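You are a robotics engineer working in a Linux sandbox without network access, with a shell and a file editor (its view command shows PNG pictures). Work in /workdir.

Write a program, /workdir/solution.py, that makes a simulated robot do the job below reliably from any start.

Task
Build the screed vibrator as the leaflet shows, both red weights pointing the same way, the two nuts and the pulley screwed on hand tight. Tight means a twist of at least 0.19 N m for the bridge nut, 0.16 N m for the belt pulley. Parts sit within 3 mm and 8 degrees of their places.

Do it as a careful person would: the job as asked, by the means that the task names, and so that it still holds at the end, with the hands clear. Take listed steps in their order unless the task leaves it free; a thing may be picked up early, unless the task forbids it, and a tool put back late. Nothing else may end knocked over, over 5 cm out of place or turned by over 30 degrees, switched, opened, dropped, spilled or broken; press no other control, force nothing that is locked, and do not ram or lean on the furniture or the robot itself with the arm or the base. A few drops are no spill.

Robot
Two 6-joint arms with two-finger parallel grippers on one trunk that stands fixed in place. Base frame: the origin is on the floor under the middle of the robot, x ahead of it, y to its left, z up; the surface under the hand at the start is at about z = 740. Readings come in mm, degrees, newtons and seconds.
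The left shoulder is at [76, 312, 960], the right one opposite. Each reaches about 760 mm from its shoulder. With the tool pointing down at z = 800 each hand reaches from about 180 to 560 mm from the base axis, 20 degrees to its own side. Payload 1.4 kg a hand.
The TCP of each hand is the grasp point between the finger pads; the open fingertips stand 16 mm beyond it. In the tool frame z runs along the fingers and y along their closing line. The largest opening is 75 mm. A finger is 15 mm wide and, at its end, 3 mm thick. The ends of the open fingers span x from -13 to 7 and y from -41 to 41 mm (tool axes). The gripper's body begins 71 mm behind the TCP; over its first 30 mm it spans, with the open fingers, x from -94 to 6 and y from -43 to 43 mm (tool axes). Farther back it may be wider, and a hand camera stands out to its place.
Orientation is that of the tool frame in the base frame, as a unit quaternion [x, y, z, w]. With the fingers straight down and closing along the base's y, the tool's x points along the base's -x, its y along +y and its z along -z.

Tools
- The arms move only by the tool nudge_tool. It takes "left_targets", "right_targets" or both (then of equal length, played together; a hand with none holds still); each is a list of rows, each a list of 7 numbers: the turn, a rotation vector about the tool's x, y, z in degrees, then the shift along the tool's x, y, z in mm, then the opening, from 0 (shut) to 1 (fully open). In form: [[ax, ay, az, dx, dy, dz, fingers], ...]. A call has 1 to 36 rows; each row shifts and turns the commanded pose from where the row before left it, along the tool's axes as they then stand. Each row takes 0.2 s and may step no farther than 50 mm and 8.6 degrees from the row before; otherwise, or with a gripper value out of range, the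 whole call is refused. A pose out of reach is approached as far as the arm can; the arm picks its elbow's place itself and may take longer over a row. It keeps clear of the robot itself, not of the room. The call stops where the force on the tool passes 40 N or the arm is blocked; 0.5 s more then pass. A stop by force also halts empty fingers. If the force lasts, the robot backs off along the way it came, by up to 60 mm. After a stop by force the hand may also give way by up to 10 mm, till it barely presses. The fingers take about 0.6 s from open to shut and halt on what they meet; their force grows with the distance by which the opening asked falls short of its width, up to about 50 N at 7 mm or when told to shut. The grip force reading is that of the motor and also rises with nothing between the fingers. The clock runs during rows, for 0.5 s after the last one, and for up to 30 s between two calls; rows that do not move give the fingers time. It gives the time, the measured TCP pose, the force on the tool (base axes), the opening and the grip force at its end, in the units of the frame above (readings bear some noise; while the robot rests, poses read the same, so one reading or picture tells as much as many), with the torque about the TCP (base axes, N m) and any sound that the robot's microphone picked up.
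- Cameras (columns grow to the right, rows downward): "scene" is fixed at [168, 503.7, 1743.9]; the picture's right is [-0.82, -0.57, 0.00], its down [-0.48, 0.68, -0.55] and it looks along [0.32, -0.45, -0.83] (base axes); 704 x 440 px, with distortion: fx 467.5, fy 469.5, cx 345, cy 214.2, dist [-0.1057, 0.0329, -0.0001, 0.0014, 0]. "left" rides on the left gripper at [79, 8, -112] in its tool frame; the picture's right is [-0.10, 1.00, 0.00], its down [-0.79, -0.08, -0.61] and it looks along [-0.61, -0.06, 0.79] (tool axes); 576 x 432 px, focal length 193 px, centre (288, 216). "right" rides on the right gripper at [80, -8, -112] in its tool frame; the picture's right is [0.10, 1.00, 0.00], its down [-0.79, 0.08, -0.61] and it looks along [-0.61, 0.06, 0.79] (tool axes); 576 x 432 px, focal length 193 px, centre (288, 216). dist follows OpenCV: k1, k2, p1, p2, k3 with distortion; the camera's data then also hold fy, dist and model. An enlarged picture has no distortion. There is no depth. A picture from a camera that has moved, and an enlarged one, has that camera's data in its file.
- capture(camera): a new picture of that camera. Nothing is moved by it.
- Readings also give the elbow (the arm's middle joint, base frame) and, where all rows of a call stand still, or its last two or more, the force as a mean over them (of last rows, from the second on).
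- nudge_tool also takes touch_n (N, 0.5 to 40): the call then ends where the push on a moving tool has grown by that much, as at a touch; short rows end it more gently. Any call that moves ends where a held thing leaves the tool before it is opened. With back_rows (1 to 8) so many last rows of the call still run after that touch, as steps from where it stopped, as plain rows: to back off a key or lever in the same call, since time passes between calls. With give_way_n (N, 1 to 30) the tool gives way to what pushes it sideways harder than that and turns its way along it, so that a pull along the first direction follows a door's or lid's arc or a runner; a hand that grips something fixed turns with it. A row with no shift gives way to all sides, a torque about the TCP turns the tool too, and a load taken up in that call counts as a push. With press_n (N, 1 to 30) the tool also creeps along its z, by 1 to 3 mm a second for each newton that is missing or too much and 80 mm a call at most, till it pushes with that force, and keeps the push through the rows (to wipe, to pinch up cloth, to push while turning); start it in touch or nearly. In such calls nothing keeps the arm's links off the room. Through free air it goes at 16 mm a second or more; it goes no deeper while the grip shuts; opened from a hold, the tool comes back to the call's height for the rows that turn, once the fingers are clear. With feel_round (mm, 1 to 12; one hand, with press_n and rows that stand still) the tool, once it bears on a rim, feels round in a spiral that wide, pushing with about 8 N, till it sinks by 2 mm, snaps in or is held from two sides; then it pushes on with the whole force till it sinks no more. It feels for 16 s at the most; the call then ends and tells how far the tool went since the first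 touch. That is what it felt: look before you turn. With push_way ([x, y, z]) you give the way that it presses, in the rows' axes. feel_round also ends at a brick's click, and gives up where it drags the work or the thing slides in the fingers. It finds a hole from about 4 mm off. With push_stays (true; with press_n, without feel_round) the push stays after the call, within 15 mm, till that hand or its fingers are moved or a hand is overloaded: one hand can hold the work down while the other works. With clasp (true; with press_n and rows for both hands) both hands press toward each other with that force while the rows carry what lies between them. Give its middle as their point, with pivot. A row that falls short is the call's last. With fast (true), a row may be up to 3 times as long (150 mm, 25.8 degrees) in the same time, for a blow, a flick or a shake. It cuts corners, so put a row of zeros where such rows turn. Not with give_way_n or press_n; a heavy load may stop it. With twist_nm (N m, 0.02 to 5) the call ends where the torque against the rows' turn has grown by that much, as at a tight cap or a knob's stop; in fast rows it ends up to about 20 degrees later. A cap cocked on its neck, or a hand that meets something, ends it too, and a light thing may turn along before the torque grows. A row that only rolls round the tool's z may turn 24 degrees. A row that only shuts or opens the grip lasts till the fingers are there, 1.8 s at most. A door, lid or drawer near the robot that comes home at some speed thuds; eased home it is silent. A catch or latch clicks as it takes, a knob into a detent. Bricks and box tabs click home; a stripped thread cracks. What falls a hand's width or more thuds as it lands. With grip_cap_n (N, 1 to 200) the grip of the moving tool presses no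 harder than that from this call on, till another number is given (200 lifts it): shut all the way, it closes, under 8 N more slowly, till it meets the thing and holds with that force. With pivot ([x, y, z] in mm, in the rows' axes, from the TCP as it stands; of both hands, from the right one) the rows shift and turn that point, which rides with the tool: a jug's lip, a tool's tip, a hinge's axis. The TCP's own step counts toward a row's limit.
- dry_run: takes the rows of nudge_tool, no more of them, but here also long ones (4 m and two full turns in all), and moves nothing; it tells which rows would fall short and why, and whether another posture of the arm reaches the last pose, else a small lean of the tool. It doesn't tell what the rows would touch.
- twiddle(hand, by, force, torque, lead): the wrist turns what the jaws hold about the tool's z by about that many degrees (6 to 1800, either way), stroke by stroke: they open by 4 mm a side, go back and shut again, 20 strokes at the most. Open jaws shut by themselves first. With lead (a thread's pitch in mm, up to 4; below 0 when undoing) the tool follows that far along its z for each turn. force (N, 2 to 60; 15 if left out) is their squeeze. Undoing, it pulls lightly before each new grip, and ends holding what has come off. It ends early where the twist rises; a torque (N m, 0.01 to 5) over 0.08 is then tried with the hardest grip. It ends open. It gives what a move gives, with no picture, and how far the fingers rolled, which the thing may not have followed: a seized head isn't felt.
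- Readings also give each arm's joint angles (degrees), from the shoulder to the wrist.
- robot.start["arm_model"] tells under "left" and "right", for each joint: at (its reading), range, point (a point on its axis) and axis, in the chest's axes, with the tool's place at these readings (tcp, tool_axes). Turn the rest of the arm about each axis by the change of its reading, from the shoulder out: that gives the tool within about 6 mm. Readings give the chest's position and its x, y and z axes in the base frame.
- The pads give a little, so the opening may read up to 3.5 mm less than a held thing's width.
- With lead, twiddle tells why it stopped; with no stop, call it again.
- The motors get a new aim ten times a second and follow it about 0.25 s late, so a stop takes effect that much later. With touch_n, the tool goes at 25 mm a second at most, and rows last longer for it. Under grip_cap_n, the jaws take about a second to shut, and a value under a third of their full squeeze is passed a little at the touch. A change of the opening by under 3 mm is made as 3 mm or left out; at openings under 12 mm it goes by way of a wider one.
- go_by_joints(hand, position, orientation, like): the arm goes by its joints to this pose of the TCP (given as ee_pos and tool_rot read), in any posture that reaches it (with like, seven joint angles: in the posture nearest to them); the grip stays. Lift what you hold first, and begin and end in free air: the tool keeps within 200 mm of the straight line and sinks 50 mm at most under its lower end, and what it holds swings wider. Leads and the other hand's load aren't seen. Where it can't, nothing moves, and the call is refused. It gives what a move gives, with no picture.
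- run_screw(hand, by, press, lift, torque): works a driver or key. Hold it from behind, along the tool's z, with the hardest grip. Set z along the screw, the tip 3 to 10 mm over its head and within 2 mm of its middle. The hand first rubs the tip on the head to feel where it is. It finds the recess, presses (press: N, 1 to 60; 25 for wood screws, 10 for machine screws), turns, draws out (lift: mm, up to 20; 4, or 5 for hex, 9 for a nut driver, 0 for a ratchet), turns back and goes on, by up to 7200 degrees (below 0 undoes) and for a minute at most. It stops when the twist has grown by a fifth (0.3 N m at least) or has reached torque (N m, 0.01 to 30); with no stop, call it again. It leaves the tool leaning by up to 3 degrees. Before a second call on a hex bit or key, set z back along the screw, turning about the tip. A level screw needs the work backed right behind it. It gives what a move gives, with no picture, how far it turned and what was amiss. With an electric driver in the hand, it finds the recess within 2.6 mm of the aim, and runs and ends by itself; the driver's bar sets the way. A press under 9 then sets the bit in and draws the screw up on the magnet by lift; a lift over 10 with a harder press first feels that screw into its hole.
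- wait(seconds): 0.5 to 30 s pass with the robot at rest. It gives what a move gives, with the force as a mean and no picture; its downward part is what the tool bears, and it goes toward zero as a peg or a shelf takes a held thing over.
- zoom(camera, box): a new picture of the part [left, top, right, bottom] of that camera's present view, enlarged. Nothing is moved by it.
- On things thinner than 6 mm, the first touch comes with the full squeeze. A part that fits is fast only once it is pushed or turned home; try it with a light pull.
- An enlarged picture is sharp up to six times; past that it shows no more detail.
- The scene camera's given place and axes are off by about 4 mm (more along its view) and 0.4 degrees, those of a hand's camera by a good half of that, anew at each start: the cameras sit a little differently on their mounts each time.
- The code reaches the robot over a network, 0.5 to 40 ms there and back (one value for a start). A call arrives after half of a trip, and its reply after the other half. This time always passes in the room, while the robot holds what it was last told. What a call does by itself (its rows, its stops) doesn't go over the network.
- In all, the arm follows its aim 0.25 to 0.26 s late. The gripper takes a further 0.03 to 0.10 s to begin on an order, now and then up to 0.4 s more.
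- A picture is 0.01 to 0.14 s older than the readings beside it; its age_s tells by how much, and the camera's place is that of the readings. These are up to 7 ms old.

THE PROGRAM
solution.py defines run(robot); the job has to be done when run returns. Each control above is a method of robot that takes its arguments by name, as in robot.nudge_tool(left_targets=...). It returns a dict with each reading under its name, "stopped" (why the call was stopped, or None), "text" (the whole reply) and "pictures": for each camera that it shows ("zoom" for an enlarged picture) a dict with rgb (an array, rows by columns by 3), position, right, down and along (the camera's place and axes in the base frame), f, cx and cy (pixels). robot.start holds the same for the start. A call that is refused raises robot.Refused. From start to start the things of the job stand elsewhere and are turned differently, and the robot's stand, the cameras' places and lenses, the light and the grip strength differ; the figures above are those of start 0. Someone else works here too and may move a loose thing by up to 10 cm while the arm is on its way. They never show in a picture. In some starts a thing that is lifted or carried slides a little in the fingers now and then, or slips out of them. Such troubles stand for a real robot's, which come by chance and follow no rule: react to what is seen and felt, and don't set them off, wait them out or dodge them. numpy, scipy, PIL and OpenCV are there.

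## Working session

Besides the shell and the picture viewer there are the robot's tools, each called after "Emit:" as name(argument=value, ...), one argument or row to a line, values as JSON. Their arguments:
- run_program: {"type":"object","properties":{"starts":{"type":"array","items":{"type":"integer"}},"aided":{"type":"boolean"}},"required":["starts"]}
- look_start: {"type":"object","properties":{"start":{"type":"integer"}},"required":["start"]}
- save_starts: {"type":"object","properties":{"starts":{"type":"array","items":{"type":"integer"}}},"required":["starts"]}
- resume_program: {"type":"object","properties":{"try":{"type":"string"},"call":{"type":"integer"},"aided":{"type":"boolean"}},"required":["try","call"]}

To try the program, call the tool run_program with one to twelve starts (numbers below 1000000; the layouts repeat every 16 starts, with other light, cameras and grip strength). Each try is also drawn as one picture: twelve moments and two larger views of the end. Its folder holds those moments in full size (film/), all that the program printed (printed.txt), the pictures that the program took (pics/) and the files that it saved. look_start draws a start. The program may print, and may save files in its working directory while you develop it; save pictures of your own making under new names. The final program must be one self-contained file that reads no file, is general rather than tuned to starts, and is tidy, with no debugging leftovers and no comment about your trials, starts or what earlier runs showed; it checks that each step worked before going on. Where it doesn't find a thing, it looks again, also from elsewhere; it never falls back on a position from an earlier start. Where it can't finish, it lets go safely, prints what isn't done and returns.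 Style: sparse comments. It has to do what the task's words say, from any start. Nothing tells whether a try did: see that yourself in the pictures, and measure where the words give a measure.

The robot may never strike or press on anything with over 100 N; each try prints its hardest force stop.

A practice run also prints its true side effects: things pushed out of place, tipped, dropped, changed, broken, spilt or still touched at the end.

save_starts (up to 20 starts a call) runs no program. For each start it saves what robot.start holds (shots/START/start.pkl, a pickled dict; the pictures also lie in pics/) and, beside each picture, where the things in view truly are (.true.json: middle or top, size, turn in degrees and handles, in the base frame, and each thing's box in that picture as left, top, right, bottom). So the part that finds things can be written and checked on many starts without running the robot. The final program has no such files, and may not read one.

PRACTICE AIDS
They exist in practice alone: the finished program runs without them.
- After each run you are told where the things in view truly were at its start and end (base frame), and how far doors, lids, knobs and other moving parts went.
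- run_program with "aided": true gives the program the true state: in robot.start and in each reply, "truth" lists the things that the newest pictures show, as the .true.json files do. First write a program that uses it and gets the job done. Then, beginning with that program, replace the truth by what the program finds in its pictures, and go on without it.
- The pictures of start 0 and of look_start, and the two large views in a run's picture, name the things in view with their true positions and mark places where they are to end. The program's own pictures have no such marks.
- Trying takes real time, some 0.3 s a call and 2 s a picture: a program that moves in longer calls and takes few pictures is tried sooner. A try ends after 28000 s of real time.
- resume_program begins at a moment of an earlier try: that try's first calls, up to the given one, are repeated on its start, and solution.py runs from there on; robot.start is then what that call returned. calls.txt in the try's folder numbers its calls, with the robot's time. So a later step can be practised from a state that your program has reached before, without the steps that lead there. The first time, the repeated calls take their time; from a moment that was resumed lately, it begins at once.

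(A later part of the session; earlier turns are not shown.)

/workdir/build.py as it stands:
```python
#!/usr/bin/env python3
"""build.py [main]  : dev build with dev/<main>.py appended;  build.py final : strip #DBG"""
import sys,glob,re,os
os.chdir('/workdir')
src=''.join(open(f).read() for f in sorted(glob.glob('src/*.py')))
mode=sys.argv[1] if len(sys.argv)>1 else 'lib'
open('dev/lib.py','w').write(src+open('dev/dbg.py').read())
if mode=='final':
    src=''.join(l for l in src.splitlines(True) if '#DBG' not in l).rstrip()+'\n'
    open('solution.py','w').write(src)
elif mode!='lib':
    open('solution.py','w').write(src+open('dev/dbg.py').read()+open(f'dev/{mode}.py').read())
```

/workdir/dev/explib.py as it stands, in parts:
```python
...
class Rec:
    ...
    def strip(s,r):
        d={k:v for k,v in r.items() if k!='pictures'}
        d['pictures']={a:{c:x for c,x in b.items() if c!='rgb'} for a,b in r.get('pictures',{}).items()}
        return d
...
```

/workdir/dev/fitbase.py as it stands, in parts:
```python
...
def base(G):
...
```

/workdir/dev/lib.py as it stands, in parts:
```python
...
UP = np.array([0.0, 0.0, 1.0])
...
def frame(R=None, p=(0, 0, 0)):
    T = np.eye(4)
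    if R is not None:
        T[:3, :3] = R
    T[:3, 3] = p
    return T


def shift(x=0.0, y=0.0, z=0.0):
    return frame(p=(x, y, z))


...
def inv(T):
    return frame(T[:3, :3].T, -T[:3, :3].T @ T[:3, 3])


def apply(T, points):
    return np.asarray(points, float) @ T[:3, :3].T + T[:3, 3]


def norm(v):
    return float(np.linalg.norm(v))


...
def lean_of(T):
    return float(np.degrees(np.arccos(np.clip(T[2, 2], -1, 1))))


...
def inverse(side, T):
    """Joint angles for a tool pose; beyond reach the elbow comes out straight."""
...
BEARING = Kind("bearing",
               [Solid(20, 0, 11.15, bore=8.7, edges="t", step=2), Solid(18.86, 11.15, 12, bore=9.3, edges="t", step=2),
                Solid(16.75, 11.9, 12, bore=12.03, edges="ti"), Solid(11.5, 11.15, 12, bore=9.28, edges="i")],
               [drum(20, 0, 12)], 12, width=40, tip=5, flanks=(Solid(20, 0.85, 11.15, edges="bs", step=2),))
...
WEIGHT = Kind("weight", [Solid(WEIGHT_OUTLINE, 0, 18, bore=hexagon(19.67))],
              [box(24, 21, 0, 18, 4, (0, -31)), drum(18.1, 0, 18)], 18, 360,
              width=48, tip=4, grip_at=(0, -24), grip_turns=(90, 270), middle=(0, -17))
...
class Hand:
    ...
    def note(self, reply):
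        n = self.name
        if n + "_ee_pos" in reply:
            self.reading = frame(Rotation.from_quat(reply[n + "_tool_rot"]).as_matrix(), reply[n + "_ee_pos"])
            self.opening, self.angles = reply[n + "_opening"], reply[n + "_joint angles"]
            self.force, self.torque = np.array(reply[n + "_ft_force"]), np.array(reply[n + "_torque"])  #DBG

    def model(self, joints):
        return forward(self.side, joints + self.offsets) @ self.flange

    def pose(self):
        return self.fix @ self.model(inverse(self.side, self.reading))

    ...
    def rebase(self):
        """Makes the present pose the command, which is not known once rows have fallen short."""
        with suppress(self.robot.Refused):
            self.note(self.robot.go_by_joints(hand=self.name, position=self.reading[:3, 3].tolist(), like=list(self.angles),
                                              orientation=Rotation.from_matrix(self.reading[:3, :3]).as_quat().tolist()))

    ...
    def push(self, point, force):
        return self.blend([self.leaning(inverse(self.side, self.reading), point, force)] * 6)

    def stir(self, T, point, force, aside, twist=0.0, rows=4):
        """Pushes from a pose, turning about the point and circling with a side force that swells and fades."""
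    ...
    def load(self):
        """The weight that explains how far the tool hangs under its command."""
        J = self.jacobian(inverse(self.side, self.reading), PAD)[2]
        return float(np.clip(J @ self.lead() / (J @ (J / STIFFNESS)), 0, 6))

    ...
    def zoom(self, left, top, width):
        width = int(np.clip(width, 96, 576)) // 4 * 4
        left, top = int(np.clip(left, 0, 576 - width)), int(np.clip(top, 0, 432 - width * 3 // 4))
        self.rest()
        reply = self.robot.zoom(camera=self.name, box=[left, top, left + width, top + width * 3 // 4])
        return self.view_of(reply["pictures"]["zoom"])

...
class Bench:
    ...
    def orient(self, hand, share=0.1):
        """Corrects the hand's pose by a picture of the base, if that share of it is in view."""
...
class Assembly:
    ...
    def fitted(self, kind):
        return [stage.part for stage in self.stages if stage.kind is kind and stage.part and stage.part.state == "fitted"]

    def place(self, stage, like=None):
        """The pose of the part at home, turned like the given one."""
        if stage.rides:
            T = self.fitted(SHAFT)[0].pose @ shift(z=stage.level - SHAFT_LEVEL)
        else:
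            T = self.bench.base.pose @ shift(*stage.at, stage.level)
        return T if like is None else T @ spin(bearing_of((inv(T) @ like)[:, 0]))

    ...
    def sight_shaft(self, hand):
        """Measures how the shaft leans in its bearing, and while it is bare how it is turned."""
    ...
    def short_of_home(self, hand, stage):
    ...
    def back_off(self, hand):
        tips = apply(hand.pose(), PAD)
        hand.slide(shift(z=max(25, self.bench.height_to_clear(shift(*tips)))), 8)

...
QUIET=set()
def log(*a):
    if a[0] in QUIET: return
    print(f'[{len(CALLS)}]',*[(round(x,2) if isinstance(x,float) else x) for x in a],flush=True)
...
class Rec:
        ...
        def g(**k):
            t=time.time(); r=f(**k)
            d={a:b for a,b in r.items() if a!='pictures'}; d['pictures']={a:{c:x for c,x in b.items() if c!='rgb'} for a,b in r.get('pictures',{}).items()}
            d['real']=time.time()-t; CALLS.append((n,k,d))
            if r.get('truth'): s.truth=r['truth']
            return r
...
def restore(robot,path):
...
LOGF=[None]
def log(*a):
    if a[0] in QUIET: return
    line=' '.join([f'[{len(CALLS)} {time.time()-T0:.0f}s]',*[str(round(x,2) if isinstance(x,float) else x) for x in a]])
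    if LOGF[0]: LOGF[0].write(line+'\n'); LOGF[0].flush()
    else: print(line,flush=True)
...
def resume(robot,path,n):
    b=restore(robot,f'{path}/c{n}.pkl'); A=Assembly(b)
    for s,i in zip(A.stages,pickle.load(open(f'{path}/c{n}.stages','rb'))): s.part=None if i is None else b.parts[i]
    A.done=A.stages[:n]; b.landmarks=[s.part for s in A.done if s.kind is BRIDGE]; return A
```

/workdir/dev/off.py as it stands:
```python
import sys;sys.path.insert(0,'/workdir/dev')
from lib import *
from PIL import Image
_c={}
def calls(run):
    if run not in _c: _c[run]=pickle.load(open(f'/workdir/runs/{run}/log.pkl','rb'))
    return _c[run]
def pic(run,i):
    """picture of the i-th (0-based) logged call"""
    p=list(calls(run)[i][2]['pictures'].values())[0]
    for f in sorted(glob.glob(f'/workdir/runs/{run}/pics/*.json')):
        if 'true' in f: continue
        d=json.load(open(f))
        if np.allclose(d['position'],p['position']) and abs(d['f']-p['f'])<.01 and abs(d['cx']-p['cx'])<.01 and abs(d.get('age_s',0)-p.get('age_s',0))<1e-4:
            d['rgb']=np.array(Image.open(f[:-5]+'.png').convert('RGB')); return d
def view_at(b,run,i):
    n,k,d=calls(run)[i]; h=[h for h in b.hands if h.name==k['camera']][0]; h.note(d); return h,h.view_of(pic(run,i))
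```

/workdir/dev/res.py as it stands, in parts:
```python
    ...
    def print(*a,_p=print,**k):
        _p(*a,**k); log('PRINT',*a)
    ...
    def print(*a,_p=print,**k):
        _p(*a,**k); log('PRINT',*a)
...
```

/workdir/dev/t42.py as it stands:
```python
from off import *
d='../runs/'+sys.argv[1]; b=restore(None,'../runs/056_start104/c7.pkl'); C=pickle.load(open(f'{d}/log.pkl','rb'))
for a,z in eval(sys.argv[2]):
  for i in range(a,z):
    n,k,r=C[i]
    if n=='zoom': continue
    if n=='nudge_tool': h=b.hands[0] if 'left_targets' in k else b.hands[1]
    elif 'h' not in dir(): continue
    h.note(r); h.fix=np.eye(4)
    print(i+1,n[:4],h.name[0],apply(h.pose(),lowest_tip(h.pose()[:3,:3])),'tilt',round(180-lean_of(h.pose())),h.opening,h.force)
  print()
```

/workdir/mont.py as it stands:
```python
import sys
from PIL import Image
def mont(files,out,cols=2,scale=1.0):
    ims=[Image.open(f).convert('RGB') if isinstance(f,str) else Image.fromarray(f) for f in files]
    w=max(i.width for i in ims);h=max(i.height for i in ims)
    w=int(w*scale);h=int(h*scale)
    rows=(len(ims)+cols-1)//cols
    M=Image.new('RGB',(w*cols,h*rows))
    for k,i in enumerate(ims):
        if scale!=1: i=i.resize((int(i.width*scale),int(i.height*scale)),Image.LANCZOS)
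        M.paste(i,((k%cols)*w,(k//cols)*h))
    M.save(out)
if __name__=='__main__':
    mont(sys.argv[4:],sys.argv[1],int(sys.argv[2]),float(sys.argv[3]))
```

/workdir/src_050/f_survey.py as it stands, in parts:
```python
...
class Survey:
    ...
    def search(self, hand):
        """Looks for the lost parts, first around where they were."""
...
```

```bash
cd /workdir && ls runs/066_start114/k | awk -F_ '$1>=676 && $1<=699'; cat dev/t26.py; python3 mont.py v/m.png 2 0.7 runs/066_start114/k/0680_shaft.jpg runs/066_start114/k/0681_gauge.jpg runs/066_start114/k/0688_orient.jpg runs/066_start114/k/0696_orient.jpg
```

```text
0679_orient.jpg
0680_shaft.jpg
0681_gauge.jpg
0684_orient.jpg
0688_orient.jpg
0696_orient.jpg
0697_shaft.jpg
0698_gauge.jpg
from off import *
import sys
d=f'../runs/{sys.argv[1]}'; b=restore(None,f'{d}/c{sys.argv[2]}.pkl'); C=pickle.load(open(f'{d}/log.pkl','rb'))
for i in range(int(sys.argv[3]),int(sys.argv[4])):
    n,k,r=C[i]
    if n!='nudge_tool': continue
    h=b.hands[0] if 'left_targets' in k else b.hands[1]; h.note(r); h.fix=np.eye(4)
    print(i+1,h.name[0],len(k[h.name+'_targets']),h.pose()[:3,3],'tilt',round(180-lean_of(h.pose())),h.opening,h.force,extra(r)[1:3])
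```

View /workdir/v/m.png

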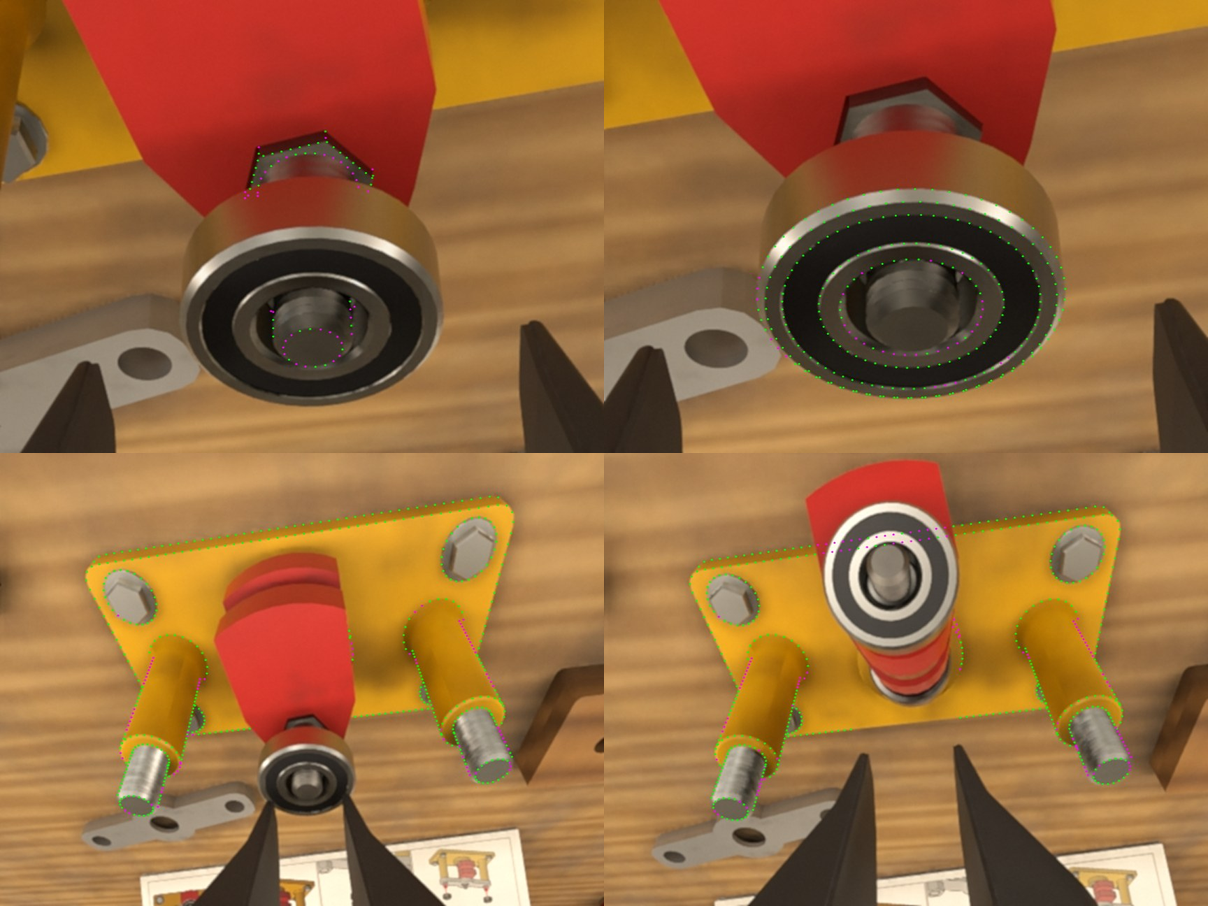

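```bash
cd /workdir && sed -n 686,697p runs/066_start114/calls.txt | cut -c1-220; cd dev; python3 t26.py 066_start114 5 680 697 | cut -c1-220; sed -n 30,100p ../runs/066_start114/log.txt | grep "gauge\|press\|sink\|plan" | cut -c1-170
```

```text
686 846.3 s wait
687 847.3 s wait
688 847.3 s zoom
689 848.9 s nudge_tool
690 855.6 s nudge_tool
691 857.3 s nudge_tool
692 859.0 s nudge_tool
693 860.8 s nudge_tool
694 863.5 s nudge_tool
695 864.5 s wait
696 864.5 s zoom
697 864.5 s zoom
682 l 3 [523.37 255.26 899.92] tilt 21 27.8 [-2.9  0.4  0.5] []
685 l 9 [523.97 254.58 876.82] tilt 19 27.8 [-6.7  1.2 -0.4] []
689 l 5 [525.75 254.21 872.63] tilt 20 27.8 [-2.   0.3  1.8] []
690 l 31 [499.3  257.71 817.54] tilt 12 28.1 [-1.4 -0.2 13.6] []
691 l 6 [498.87 257.61 811.04] tilt 12 28.1 [-6.6 -0.4 28. ] []
692 l 6 [500.91 257.33 817.54] tilt 12 28.3 [-4.  -0.3 13.3] []
693 l 6 [500.93 256.63 819.84] tilt 12 27.8 [-1.5  0.6  1. ] []
694 l 11 [499.39 256.17 878.45] tilt 11 27.8 [-0.7 -0.4 -2. ] []
[102 215s] plan bearing [262.41 608.33] left fit 21.44 gap 7.0 tilt 22.0 to [521.92 255.41] 0.0
[158 283s] sink lower bearing 0 4 [-0.11  0.73  4.1 ] [0.   0.39 4.56] [-0.04 -0.2   0.2 ]
[164 290s] gauge lower bearing 0.75 1.0 [-0.43 -0.03  4.29] [-0.5   0.36 -0.  ]
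[176 309s] press 30 [-9.81  1.67 21.04] [ 2.3  0.5 27.6]
[177 311s] press 12.0 [-2.46  0.52 29.96] [ 1.1 -0.2 14.5]
[178 314s] press 0 [-0.75  1.21 32.04] [-2.1  0.6  1.7]
[182 318s] gauge lower bearing 0.77 1.0 [-0.36 -0.42  0.26] [-0.76  0.83 -0.  ]
[182 318s] plan shaft [570.04 131.81] left fit 28.67 gap 7.0 tilt 29.0 to [521.92 255.41] 0.0
[241 381s] sink shaft 0 4 [ 1.02  0.6  -1.28] [-0.1  -0.45 -0.68] [-0.01 -0.12 -0.15]
[247 389s] gauge shaft 0.76 1.0 [ 0.58 -0.87 -1.35] [0.1  0.02 0.24]
[247 390s] plan weight [ 448.79 -262.75] right move 56.48 gap 7.0 tilt 15.0 to [294.4  -16.42] 0.0
```

```bash
cd /workdir && cat > dev/x2.py <<'E'
def run(robot):
    robot=Rec(robot); LOGF[0]=None; QUIET.update(['orient','swinging'])
    A=resume(robot,'/workdir/runs/066_start114',5); b=A.bench; h=b.hands[0]; h.note(robot.start); h.fix=np.eye(4)
    C=pickle.load(open('/workdir/runs/066_start114/log.pkl','rb'))
    rows=C[689][1]['left_targets']
    tip=np.array([5.9,0,14.8])
    def shot(n):
        h.resting=True
        v=h.zoom(180,135,216); cv2.imwrite(f's{n:02d}.png',v.rgb[...,::-1]); raw=apply(inv(b.base.pose)@h.model(inverse(1,h.reading)),tip); b.orient(h)
        print(n,raw,apply(inv(b.base.pose)@h.pose(),tip),round(180-lean_of(h.pose()),1),h.force)
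    shot(0)
    for a,e in ((0,10),(10,15),(15,19),(19,22),(22,25),(25,28),(28,31)):
        h.note(robot.nudge_tool(left_targets=rows[a:e])); shot(e)
E
python3 build.py x2
```

```text
(no output)
```

Emit:
resume_program(
  try="066_start114",
  call=689,
)

```text
start 114: the program ran to its end; ended at 860 s after 23 calls; force stops 0; side effects: wj weight2 is still touched; wj spacer is still touched; picture: runs/067_start114/film.png
truly, at the start (base frame, mm): sealed bearing middle [487.0, 550.0, 746.0], turned -97.0 degrees; vibrator shaft middle [565.0, 128.0, 791.0], turned 2.0 degrees; eccentric weight middle [603.0, -108.0, 749.0], turned 167.0 degrees; brass spacer middle [416.0, 344.0, 746.0], turned 23.0 degrees; eccentric weight middle [437.0, -261.0, 749.0], turned 49.0 degrees; sealed bearing middle [271.0, 606.0, 746.0], turned -95.0 degrees; bearing bridge middle [663.0, 105.0, 747.0], turned 103.0 degrees; bridge nut middle [618.0, 530.0, 746.0], turned -159.0 degrees; bridge nut middle [355.0, 538.0, 746.0], turned 149.0 degrees; belt pulley middle [458.0, 79.0, 750.0], turned 42.0 degrees; shaft block middle [600.0, 450.0, 755.0], turned -90.0 degrees
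truly, at the end (base frame, mm): sealed bearing middle [454.0, 250.0, 835.0], turned -130.0 degrees; vibrator shaft middle [483.0, 250.0, 808.0], turned 40.0 degrees; eccentric weight middle [464.0, 250.0, 801.0], turned -90.0 degrees; brass spacer middle [487.0, 250.0, 803.0], turned 17.0 degrees; eccentric weight middle [487.0, 250.0, 780.0], turned -90.0 degrees; sealed bearing middle [516.0, 250.0, 776.0], turned -154.0 degrees; bearing bridge middle [663.0, 105.0, 747.0], turned 103.0 degrees; bridge nut middle [618.0, 530.0, 746.0], turned -159.0 degrees; bridge nut middle [355.0, 538.0, 746.0], turned 149.0 degrees; belt pulley middle [458.0, 79.0, 750.0], turned 42.0 degrees; shaft block middle [600.0, 450.0, 755.0], turned -90.0 degrees; leaflet middle [846.0, 243.0, 873.0], turned -86.0 degrees
0 [  3.15  -1.38 118.47] [  3.03  -0.79 118.6 ] 19.7 [-0.7  0.5  2.3]
10 [  7.19  -2.69 114.27] [  7.4   -1.2  115.77] 20.8 [-1.8  0.9  7.8]
15 [ 10.07   1.26 111.26] [ 13.67  -1.01 114.7 ] 21.6 [-2.9 -1.3 15.3]
19 [15.26  0.92 85.47] [14.83  0.37 94.88] 20.3 [2.7 0.2 8.8]
22 [-27.73   3.72  65.92] [-24.63   0.55  67.66] 12.2 [-2.  -2.1 10.3]
25 [-26.78  -0.26  64.43] [-24.94  -0.29  66.87] 11.8 [-2.6  0.6 12.2]
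28 [-24.84   2.27  63.81] [-23.74  -0.24  65.96] 12.1 [-0.7 -1.4 14.3]
31 [-25.05   2.18  63.71] [-23.7   -0.21  65.92] 12.2 [ 0.9 -1.1 14.8]
```

```bash
cd /workdir && python3 mont.py v/m.png 3 0.7 runs/067_start114/s00.png runs/067_start114/s10.png runs/067_start114/s15.png runs/067_start114/s19.png runs/067_start114/s22.png runs/067_start114/s31.png
```

```text
(no output)
```

View /workdir/v/m.png

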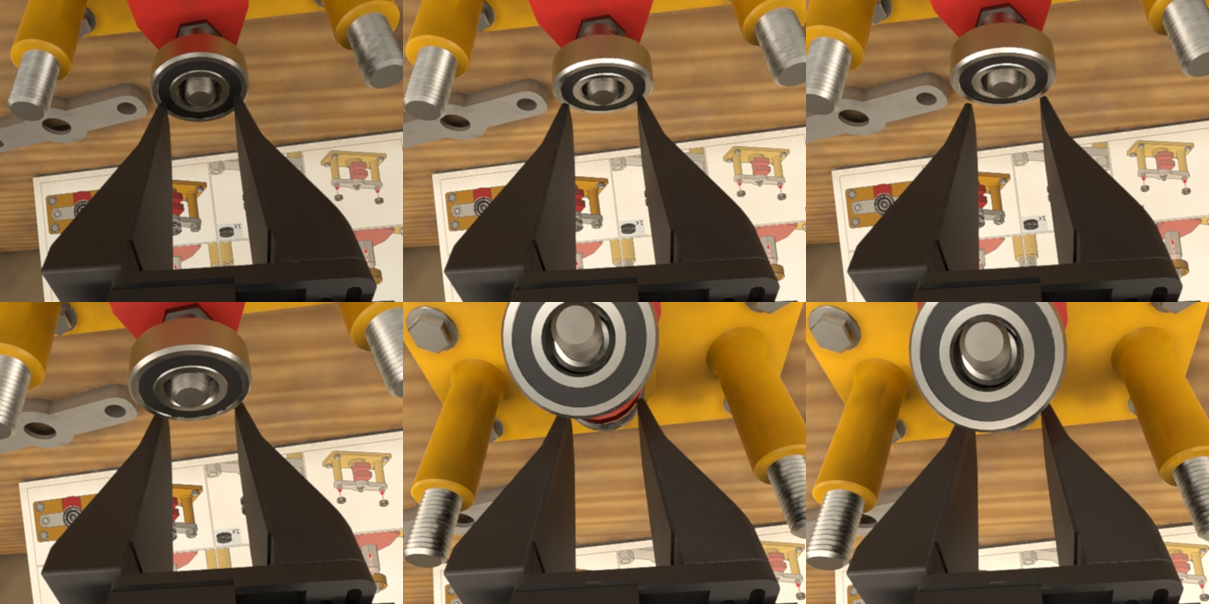

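```bash
cd /workdir/dev && cat > t41.py <<'E'
from off import *
import glob,re
def vec(s): return np.array([float(x) for x in s.strip('[]').split()])
for f in sorted(glob.glob('../runs/05[1346]_*/log.txt')+glob.glob('../runs/066_*/log.txt')):
    d=os.path.dirname(f)
    if not os.path.exists(d+'/c6.pkl') and '114' not in d: continue
    L=open(f).read().split('\n'); C=pickle.load(open(d+'/log.pkl','rb')); b=restore(None,d+'/c5.pkl'); on=False; out=[]
    for j,l in enumerate(L):
        if 'DONE 5' in l: on=True
        if 'DONE 6' in l: break
        if not on: continue
        if ' aim ' in l: miss=vec(re.search(r'aim (\[.*?\])',l).group(1)); ia=int(l[1:].split()[0])
        if re.search(r'press (3\d|2[5-9])',l):
            i=int(l[1:].split()[0]); k=C[i-2][1]; h=b.hands[0] if 'left_targets' in k else b.hands[1]; h.fix=np.eye(4)
            tip=np.array([5.9,0,14.8]); P=[]
            for n in (max(m for m in range(ia) if h.name+'_ee_pos' in C[m][2]),i-3,i-2,i-1,i+1):
                h.note(C[n][2]); P.append(apply(h.pose(),tip))
                if len(P)==1: R=h.pose()[:3,:3]
            fw=R[:,2]*(1,1,0); fw/=norm(fw); sd=np.cross(UP,fw); M=np.array([fw,sd,UP])
            nxt=next((x for x in L[j:] if 'gauge upper bearing' in x),''); g=[vec(s) for s in re.findall(r'(\[[-\d. ]*\])',nxt)]
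            out.append(f"t{180-lean_of(frame(R)):.0f} land{(M@(P[1]-P[0]-miss)).round(1)} stir{(M@(P[2]-P[0]-miss)).round(0)} free{(M@(P[4]-P[0]-miss)).round(0)} -> {g[0][2]:.0f} cock {norm(g[1][:2]):.0f}")
            break
    print(d[-3:],re.sub(r'\s+',' ',' ;; '.join(out)))
E
python3 t41.py
```

```text
t42 t20 land[-0.6 -0.1 -6.9] stir[-16. 3. -21.] free[ -7. 3. -26.] -> 0 cock 0
t43 t20 land[ 2.4 0.6 -5.4] stir[ 9. 5. -20.] free[ 14. 6. -11.] -> 17 cock 12
t44 t27 land[ 1.1 -1.2 -5.3] stir[ -3. -4. -22.] free[ 6. -0. -10.] -> 14 cock 7
t45 t20 land[ 11.4 0.3 -23.8] stir[ 12. 2. -23.] free[ 15. -0. -24.] -> 1 cock 0
t46 t20 land[ 1.6 0.1 -5.4] stir[ 0. 6. -30.] free[ 6. 6. -23.] -> 0 cock 0
t47 t20 land[ 1.5 1. -6.9] stir[ 0. 4. -24.] free[ 4. 3. -26.] -> 0 cock 1
t48 t20 land[ 2.1 0.3 -4.7] stir[ 9. 8. -21.] free[ 15. 7. -11.] -> 17 cock 10
t49 t27 land[-0.2 0.2 -7.3] stir[ -6. -2. -37.] free[ -0. -0. -27.] -> -1 cock 1
t52 t20 land[ 2.2 1. -6.2] stir[ 3. 6. -23.] free[ 8. 3. -11.] -> 15 cock 6
t53 t20 land[ 1.3 0.3 -6.2] stir[ 5. 5. -17.] free[ 10. 3. -11.] -> 15 cock 6
t54 t20 land[ 0.7 1. -6.3] stir[ 2. -3. -21.] free[ 8. -1. -10.] -> 14 cock 6
t57 t20 land[ 0.7 0.1 -5. ] stir[ 2. -5. -21.] free[ 8. -4. -10.] -> 15 cock 7
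t73 t21 land[ 0.4 -1.3 -6.3] stir[ 0. -3. -22.] free[ 5. -1. -10.] -> 15 cock 8
t74 t20 land[-0. 0.3 -6.1] stir[-14. 4. -28.] free[ -6. 3. -25.] -> 0 cock 0
t75 t20 land[ 2.6 0.6 -5.7] stir[ 3. 3. -19.] free[ 7. 4. -9.] -> 17 cock 12
t76 t27 land[ 0.5 0.9 -6.5] stir[ -6. -2. -33.] free[ 1. 2. -26.] -> -1 cock 0
t77 t20 land[-0. 0.2 -6.4] stir[ 1. -2. -30.] free[ 6. -1. -23.] -> 1 cock 0
t78 t20 land[ 1.9 -0.1 -4.1] stir[ 1. 6. -31.] free[ 7. 5. -23.] -> 1 cock 2
t79 t20 land[ 2.2 -0.6 -6.2] stir[ 6. 4. -15.] free[ 12. 4. -10.] -> 15 cock 7
t80 t20 land[ 0.3 -1. -4.4] stir[ 3. 7. -21.] free[ 9. 5. -11.] -> 15 cock 7
t81 t27 land[-0.1 -0.5 -5.7] stir[ -5. -1. -36.] free[ 0. -1. -26.] -> -1 cock 1
t82 t20 land[ 2.4 0.7 -6.2] stir[ 4. 4. -20.] free[ 9. 2. -11.] -> 15 cock 7
t83 t20 land[ 1. -0.7 -5.7] stir[ 4. -5. -32.] free[ 9. -3. -23.] -> 0 cock 1
t84 t20 land[ 1.5 0.8 -5.8] stir[ 3. 7. -23.] free[ 9. 7. -12.] -> 14 cock 6
t85 t20 land[ 0.2 0.4 -6.5] stir[ -3. 3. -26.] free[ -0. 2. -24.] -> -0 cock 1
t86 t20 land[ 2.6 0.1 -5.7] stir[ 3. -3. -21.] free[ 8. 0. -10.] -> 13 cock 5
t87 t20 land[ 1.3 -0.2 -6.5] stir[ -2. 2. -33.] free[ 3. 2. -25.] -> -0 cock 1
t88 t27 land[ 3.8 1.8 -6.1] stir[ -1. 9. -33.] free[ 7. 7. -24.] -> -0 cock 1
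t89 t20 land[ 1.7 -1.4 -5.7] stir[ 3. -4. -21.] free[ 9. -3. -10.] -> 13 cock 5
t90 t20 land[ 0.5 0.3 -6.6] stir[-16. 4. -21.] free[ -7. 3. -25.] -> 1 cock 1
t91 t20 land[ 1. -0.9 -5.1] stir[ 8. 4. -19.] free[ 14. 3. -11.] -> 16 cock 10
t92 t27 land[ 0.9 0.2 -6.5] stir[ -7. -3. -35.] free[ 1. -1. -27.] -> -1 cock 0
t93 t20 land[ 1.7 -1. -5.7] stir[ 3. -4. -30.] free[ 8. -3. -23.] -> 0 cock 0
t95 t20 land[ 1.7 -1.2 -5.5] stir[ 3. 5. -16.] free[ 8. 4. -11.] -> 15 cock 6
100 t20 land[-0.5 -0.2 -6.5] stir[ -6. 3. -33.] free[ -1. 2. -26.] -> -1 cock 0
101 t20 land[-0.8 0.1 -6. ] stir[ -4. 3. -26.] free[ -1. 1. -24.] -> -1 cock 0
102 t20 land[ 2.3 -0.6 -5.8] stir[ 2. -6. -30.] free[ 7. -4. -24.] -> -0 cock 1
103 t20 land[ 0.3 -0.5 -5.7] stir[ 2. 5. -21.] free[ 8. 5. -11.] -> 16 cock 7
104 t27 land[ 1.2 -0.3 -5. ] stir[ -2. 8. -32.] free[ 6. 6. -24.] -> -0 cock 0
105 t20 land[ 1.9 0.1 -6.3] stir[ 6. -3. -19.] free[ 11. -3. -11.] -> 16 cock 8
106 t20 land[ 0.8 0.5 -5.7] stir[-15. 4. -28.] free[ -7. 3. -24.] -> 0 cock 1
t96 t20 land[ 0.8 0.1 -6.2] stir[ -3. 3. -33.] free[ 2. 2. -25.] -> -0 cock 1
t97 t27 land[ 1.8 -0.4 -4.8] stir[ 7. -4. -24.] free[ 12. -3. -12.] -> 15 cock 7
t98 t20 land[ 1.7 -0.6 -6.5] stir[ -1. 2. -21.] free[ 5. -0. -10.] -> 14 cock 8
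t99 t13 land[ 0.4 0.2 -6.1] stir[ 6. -2. -32.] free[ 8. -1. -26.] -> 0 cock 1
108 t27 land[ 0.7 -0.6 -4.2] stir[ -7. -3. -33.] free[ 1. -0. -26.] -> -0 cock 1
109 t20 land[ 0.8 -1.1 -6.2] stir[ 3. -5. -22.] free[ 9. -2. -11.] -> 14 cock 6
110 t20 land[ 0.6 0.8 -4.9] stir[ -0. 8. -31.] free[ 5. 8. -24.] -> 0 cock 0
111 t20 land[ 3.8 1.5 -6.5] stir[ 7. 6. -16.] free[ 13. 5. -11.] -> 16 cock 8
112 t20 land[ 1.4 0.8 -6.9] stir[ -3. 4. -33.] free[ 2. 3. -26.] -> -0 cock 1
113 t27 land[ 0.2 -0.6 -6.7] stir[ -5. -1. -36.] free[ 0. 1. -25.] -> -1 cock 1
114 t19 land[ 2. -0.3 -5.2] stir[-27. 3. -60.] free[-25. 2. -58.] -> -2 cock 17
115 t20 land[ 0.7 -0.5 -5.9] stir[ 7. -4. -19.] free[ 12. -3. -11.] -> 14 cock 6
116 t20 land[ 0.8 0.8 -7.7] stir[ 5. 5. -23.] free[ 10. 4. -12.] -> 16 cock 11
117 t20 land[ 2.3 0.4 -4.7] stir[ 5. 7. -15.] free[ 11. 6. -11.] -> 14 cock 5
118 t20 land[ 1. -0.8 -5. ] stir[ 3. -7. -30.] free[ 9. -7. -23.] -> 1 cock 1
119 t20 land[ 0.8 0. -4.9] stir[ 1. 6. -32.] free[ 7. 6. -25.] -> 0 cock 1
```

```bash
cd /workdir && cat > dev/x3.py <<'E'
def run(robot):
    robot=Rec(robot); LOGF[0]=None; QUIET.update(['orient','swinging'])
    A=resume(robot,'/workdir/runs/066_start114',5); b=A.bench; h=b.hands[0]; h.note(robot.start); h.fix=np.eye(4)
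    h.command=h.reading; h.jaws=28.; h.rebase(); b.orient(h)
    st=A.stages[5]; st.part=[p for p in b.parts if p.kind is BEARING and p.state=='loose'][0]; st.part.state='fitted'; st.part.pose=A.place(st)@shift(z=16.5)
    tip=np.array([5.9,0,14.8]); way=-UP+BIAS*A.fitted(WEIGHT)[0].pose[:3,1]; start=h.pose()
    def show(n):
        b.orient(h); print(n,apply(inv(b.base.pose)@h.pose(),tip),h.force)
    show(0)
    for share in (0.3,0.5,0.75,1):
        h.stir(start,tip,share*32*way,STIR*share,rows=12); show(share)
        if norm(apply(inv(b.base.pose)@h.pose(),tip)[:2])>9: print('abort'); break
    for share in (0.4*share,0): h.push(tip,share*32*way)
    show('free'); A.back_off(h); b.orient(h); A.sight_shaft(h); A.short_of_home(h,st)
BIAS,STIR=0.07,3.5
E
python3 build.py x3
```

```text
(no output)
```

Emit:
resume_program(
  try="066_start114",
  call=689,
)

```text
start 114: the program ran to its end; ended at 887 s after 27 calls; force stops 1, the hardest at 48 N; side effects: none; picture: runs/068_start114/film.png
truly, at the start (base frame, mm): sealed bearing middle [487.0, 550.0, 746.0], turned -97.0 degrees; vibrator shaft middle [565.0, 128.0, 791.0], turned 2.0 degrees; eccentric weight middle [603.0, -108.0, 749.0], turned 167.0 degrees; brass spacer middle [416.0, 344.0, 746.0], turned 23.0 degrees; eccentric weight middle [437.0, -261.0, 749.0], turned 49.0 degrees; sealed bearing middle [271.0, 606.0, 746.0], turned -95.0 degrees; bearing bridge middle [663.0, 105.0, 747.0], turned 103.0 degrees; bridge nut middle [618.0, 530.0, 746.0], turned -159.0 degrees; bridge nut middle [355.0, 538.0, 746.0], turned 149.0 degrees; belt pulley middle [458.0, 79.0, 750.0], turned 42.0 degrees; shaft block middle [600.0, 450.0, 755.0], turned -90.0 degrees
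truly, at the end (base frame, mm): sealed bearing middle [520.0, 250.0, 834.0], turned -132.0 degrees; vibrator shaft middle [520.0, 250.0, 810.0], turned 35.0 degrees; eccentric weight middle [503.0, 248.0, 817.0], turned -85.0 degrees; eccentric weight middle [503.0, 248.0, 786.0], turned -85.0 degrees; bearing bridge middle [663.0, 105.0, 747.0], turned 103.0 degrees; bridge nut middle [618.0, 530.0, 746.0], turned -159.0 degrees; bridge nut middle [355.0, 538.0, 746.0], turned 149.0 degrees; belt pulley middle [458.0, 79.0, 750.0], turned 42.0 degrees; shaft block middle [600.0, 450.0, 755.0], turned -90.0 degrees; leaflet middle [846.0, 243.0, 873.0], turned -86.0 degrees
0 [  3.1   -0.84 118.61] [ 0.2 -0.1  0.5]
0.3 [  5.23  -0.49 116.31] [0.4 0.2 7.9]
0.5 [  4.87  -0.77 116.06] [ 0.4  0.7 13.9]
0.75 [  4.07  -0.74 114.18] [ 0.  -1.  21.6]
[14 52s] stopped left stopped in row 9 (left hand): the force on the tool passed its limit at 48 N (the readings are from after the 
1 [  5.95  -1.05 101.42] [-2.5  0.  -0.8]
free [  6.48  -0.67 101.18] [2.6 0.  0.7]
[26 65s] shaft 0.55 0.19 [-0.   -0.    0.01] [-0.15 -0.55 -0.  ] top [-0.92  0.25] yaw 34.73
[27 66s] gauge upper bearing 0.73 0.82 [ 0.47 -0.46 -1.38] [-0.05  0.03  0.  ]
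```

```bash
cd /workdir/dev && sed -e "s/DONE 5/DONE 0/; s/DONE 6/DONE 1/; s/c5.pkl/c0.pkl/; s/c6.pkl/c1.pkl/; s/gauge upper/gauge lower/" t41.py > t42.py && python3 t42.py | awk 'NR%2==0' | cut -c1-110
```

```text
t43 t20 land[-0.3 0.9 -7.2] stir[ -8. -1. -19.] free[ -1. -0. -11.] -> 0 cock 1
t45 t20 land[ 0.7 0.2 -6.3] stir[ -9. -0. -21.] free[ -1. 2. -11.] -> 0 cock 0
t47 t20 land[ 0.8 0. -6.8] stir[ -8. 1. -16.] free[ -1. 1. -12.] -> 0 cock 1
t49 t27 land[ 1.3 -1. -6.5] stir[ -8. 0. -23.] free[ 1. 0. -6.] -> 0 cock 1
t53 t20 land[ 0.4 -0.8 -6.6] stir[ -7. 1. -17.] free[ 1. 0. -12.] -> 1 cock 1
t57 t20 land[ 1.5 -0.5 -6.5] stir[ -6. 2. -19.] free[ 2. 2. -12.] -> -0 cock 0
t73 t20 land[-0.5 -0.3 -7.2] stir[ -8. 1. -20.] free[ -0. 1. -12.] -> 1 cock 1
t75 t20 land[ 0.4 -0.7 -5.3] stir[ -7. -1. -18.] free[ 0. -0. -10.] -> 0 cock 1
t77 t27 land[-0.2 0.3 -6.5] stir[-12. -1. -23.] free[ -2. 2. -11.] -> 1 cock 1
t79 t20 land[ 0.7 -0.2 -6.6] stir[ -6. -0. -16.] free[ 1. 2. -11.] -> 1 cock 1
t81 t27 land[ 0.7 0.4 -7.3] stir[ -7. 1. -21.] free[ 1. 1. -7.] -> 0 cock 1
t83 t20 land[ 0.3 0.1 -6.2] stir[ -7. 1. -21.] free[ 1. 2. -11.] -> -0 cock 0
t85 t20 land[ 1.1 1.6 -6.6] stir[ -7. 2. -13.] free[ 1. 1. -6.] -> 0 cock 1
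t87 t20 land[-0.4 0.2 -5.4] stir[-10. -1. -18.] free[ 1. 0. -5.] -> -1 cock 0
t89 t20 land[ 0.8 -0.1 -7.1] stir[ -6. 3. -20.] free[ 2. 1. -12.] -> -0 cock 1
t91 t20 land[ 0.7 0.2 -5.4] stir[ -6. 1. -18.] free[ 1. 1. -10.] -> -0 cock 0
t93 t20 land[-0.4 0.3 -5.9] stir[-10. -1. -20.] free[ 0. -0. -10.] -> -0 cock 1
t95 t20 land[-0.1 0.3 -6.3] stir[ -7. 0. -16.] free[ -0. 1. -11.] -> 1 cock 1
101 t20 land[ 1.6 0.3 -6.4] stir[ -7. 1. -14.] free[ 2. 1. -7.] -> 1 cock 1
103 t20 land[ 0. -0.3 -6.5] stir[-11. -1. -20.] free[ -3. 0. -11.] -> 1 cock 1
105 t20 land[ 1.2 -0.3 -6.5] stir[ -6. -0. -19.] free[ 1. -0. -11.] -> -0 cock 1
107 t20 land[ 1. 0.3 -6.6] stir[ -7. -1. -15.] free[ 1. 0. -6.] -> -0 cock 0
t97 t28 land[ 0.3 -0.8 -6. ] stir[ -9. 0. -24.] free[ -1. 0. -12.] -> -0 cock 1
t99 t20 land[ 1.1 -0.3 -6.1] stir[ -5. -1. -20.] free[ 1. 2. -11.] -> -0 cock 1
109 t27 land[ 1.7 -0.3 -7.4] stir[-10. -2. -25.] free[ 1. 1. -13.] -> 1 cock 1
111 t20 land[-0.2 0. -7.1] stir[ -9. -0. -16.] free[ -2. 0. -12.] -> 0 cock 1
113 t27 land[ 1.3 -0.1 -7.4] stir[ -8. 1. -23.] free[ 2. 3. -7.] -> 1 cock 1
115 t20 land[ 1.8 0.6 -6.8] stir[ -6. 1. -21.] free[ 2. 2. -11.] -> -0 cock 0
117 t21 land[ 1.7 -1.4 -5.2] stir[ -7. -1. -15.] free[ 0. -1. -10.] -> -1 cock 0
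119 t20 land[ 0.5 -0.4 -6.7] stir[ -8. -0. -20.] free[ 0. -0. -11.] -> 1 cock 1
```

```bash
cd /workdir && for s in 108 111 113; do echo == $s; grep -B7 -A3 "stopped \(left\|right\)" runs/066_start$s/log.txt | grep -v swinging | cut -c1-200; done; echo == 117; grep -v "swinging\|orient\|   try" runs/066_start117/log.txt | awk '/DONE 5/{f=1} f{print; if(/DONE 6/) exit}' | head -32 | cut -c1-170
```

```text
== 108
[1106 1572s] orient 0.81 0.57 [-0.71 -0.42  0.07] [0.05 0.02 0.04]
[1106 1572s] aim [-0.36 -1.51  1.34] [0.2  0.23 0.18]
[1109 1577s] orient 0.81 0.58 [-0.16 -0.35 -0.5 ] [-0.05  0.02 -0.09]
[1109 1577s] aim [-0.08  0.4  -4.64] [ 0.25  0.16 -0.24]
[1110 1577s] held nut 0.93 0.78 [-0.19 -0.37 -0.26] [-1.83  0.81 -0.81] 22.9
[1116 1585s] orient 0.79 0.55 [-0.12  1.32 -1.04] [0.03 0.22 0.18]
[1116 1585s] sink second nut 0 4 [ 0.5   0.04 10.8 ] [-0.11 -0.47 11.59] [-1.86  0.12 -0.99]
[1117 1590s] stopped left stopped in row 17 (left hand): the arm was blocked; the commanded pose is now the measured one
[1118 1591s] stroke second nut 120 115.84 False torque -0.08 [-22.4  10.2  -6.2] 22.9
[1122 1596s] orient 0.81 0.48 [-0.01 -0.84  1.2 ] [-0.01 -0.16 -0.22]
[1123 1596s] gauge second nut 0.91 1.0 [ 0.14 -0.44 11.25] [ 0.11 -0.02 -0.33]
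== 111
[431 636s] shaft 0.69 0.46 [-0.    0.    0.03] [ 1.84 -3.47 -0.  ] top [-5.76 -3.05] yaw -23.94
[432 636s] gauge upper weight 0.96 0.81 [0.16 0.67 0.99] [ 2.88 -0.2  -0.77]
[432 636s] PRINT c5 432
[432 636s] DONE 5 upper weight
[432 637s] plan bearing [153.65 456.88] left drag 20.13 gap 0 tilt 22.0 to [210.22 513.45] 0.0
[432 637s] route 220 None 0.83 load 0
[433 641s] REACH ["left hand out of reach, approached as far as the arm can: row 22 (row 22: the arm would meet the robot's body; short by 24.0 mm and 0.0 degrees)"]
[433 641s] stopped left out of reach
[434 641s] PRINT upper bearing: the arm was stopped on its way
[439 646s] plan bearing [153.65 456.88] left drag 20.05 gap 0 tilt 36.0 to [210.22 513.45] 0.0
[439 646s] route 220 None 0.44 load 0
== 113
[1726 2420s] orient 0.96 0.34 [ 1.23 -1.04 -0.42] [-0.01  0.15 -0.02]
[1726 2420s] sink pulley 6 18.0 [-0.12 -1.84  9.93] [ 0.49 -1.86  9.92] [-0.13  0.35  4.39]
[1729 2451s] orient 0.94 0.33 [-1.5   0.39 -0.4 ] [-0.17  0.03 -0.04]
[1729 2451s] sink pulley -6 18.0 [ 0.49 -1.86  9.92] [-0.11 -1.94  9.76] [0.32 0.13 1.39]
[1733 2493s] orient 0.94 0.35 [4.14 0.76 1.28] [0.18 0.03 0.18]
[1733 2493s] sink pulley 6 18.0 [-0.11 -1.94  9.76] [ 0.06 -1.53  9.62] [-0.09  0.37  5.06]
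[1735 2503s] stopped right stopped in row 2 (right hand): the force on the tool passed its limit at 40 N (the readings are from after the
== 117
[533 740s] DONE 5 upper weight
[533 740s] plan bearing [286.55 847.71] left fit 28.14 gap 7.0 tilt 29.0 to [403.71 400.43] 0.0
[533 740s] route 270 None 3.7 load 0
[537 745s] sight bearing 13 0.38 1.0 [4.59 4.21 3.46]
[538 746s] sight bearing 40 0.55 1.0 [3.7  2.98 4.47]
[538 746s] PRINT upper bearing: the bearing is not where it was
[544 750s] route 0 None 6.0 load 0
[548 754s] blob [287.76 853.7  749.69] 23.1 bearing 0.65
[548 754s] plan bearing [285.9 847.8] left fit 27.35 gap 7.0 tilt 29.0 to [403.71 400.43] 0.0
[548 754s] route 0 None 6.0 load 0
[551 757s] sight bearing 13 0.39 1.0 [0.47 4.48 5.55]
[552 758s] sight bearing 40 0.51 1.0 [0.45 5.04 4.9 ]
[552 758s] PRINT upper bearing: the bearing is not where it was
[557 761s] route 0 None 6.0 load 0
[562 765s] blob [285.49 854.27 749.69] 22.91 bearing 0.68
[562 765s] plan bearing [284.24 848.31] left fit 26.2 gap 7.0 tilt 36.0 to [403.71 400.43] 0.0
[562 765s] route 0 None 6.0 load 0
[565 768s] sight bearing 13 0.42 1.0 [3.15 1.37 6.68]
[566 769s] sight bearing 40 0.54 1.0 [4.38 1.79 5.74]
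[566 769s] PRINT upper bearing: the bearing is not where it was
[571 772s] route 0 None 6.0 load 0
[575 776s] blob [288.02 853.04 749.69] 22.86 bearing 0.65
[575 777s] plan bearing [286.51 847.78] left fit 25.63 gap 7.0 tilt 36.0 to [403.71 400.43] 0.0
[575 777s] route 0 None 6.0 load 0
[578 780s] sight bearing 13 0.42 1.0 [-2.05  3.49  6.76]
[579 781s] sight bearing 40 0.78 1.0 [-0.41 -0.56 10.62]
[594 790s] sight bearing 6 0.62 1.0 [-0.95 -0.01  0.24]
[604 796s] grip error [-0.28 -0.82  0.01] [ 0.23 -0.02 -0.03]
[611 803s] held bearing 0.71 0.94 [-0.48  2.18 -0.09] [ 1.6  -0.06 -0.  ] 38.6
[611 803s] route 220 None 0.37 load 1.43
[615 810s] held bearing 0.66 0.94 [-0.22  0.01 -0.05] [-0.07  0.21 -0.  ] 38.6
[616 811s] shaft 0.64 0.51 [ 0.   -0.    0.03] [4.73 0.64 0.  ] top [ 1.05 -7.84] yaw -88.84
```

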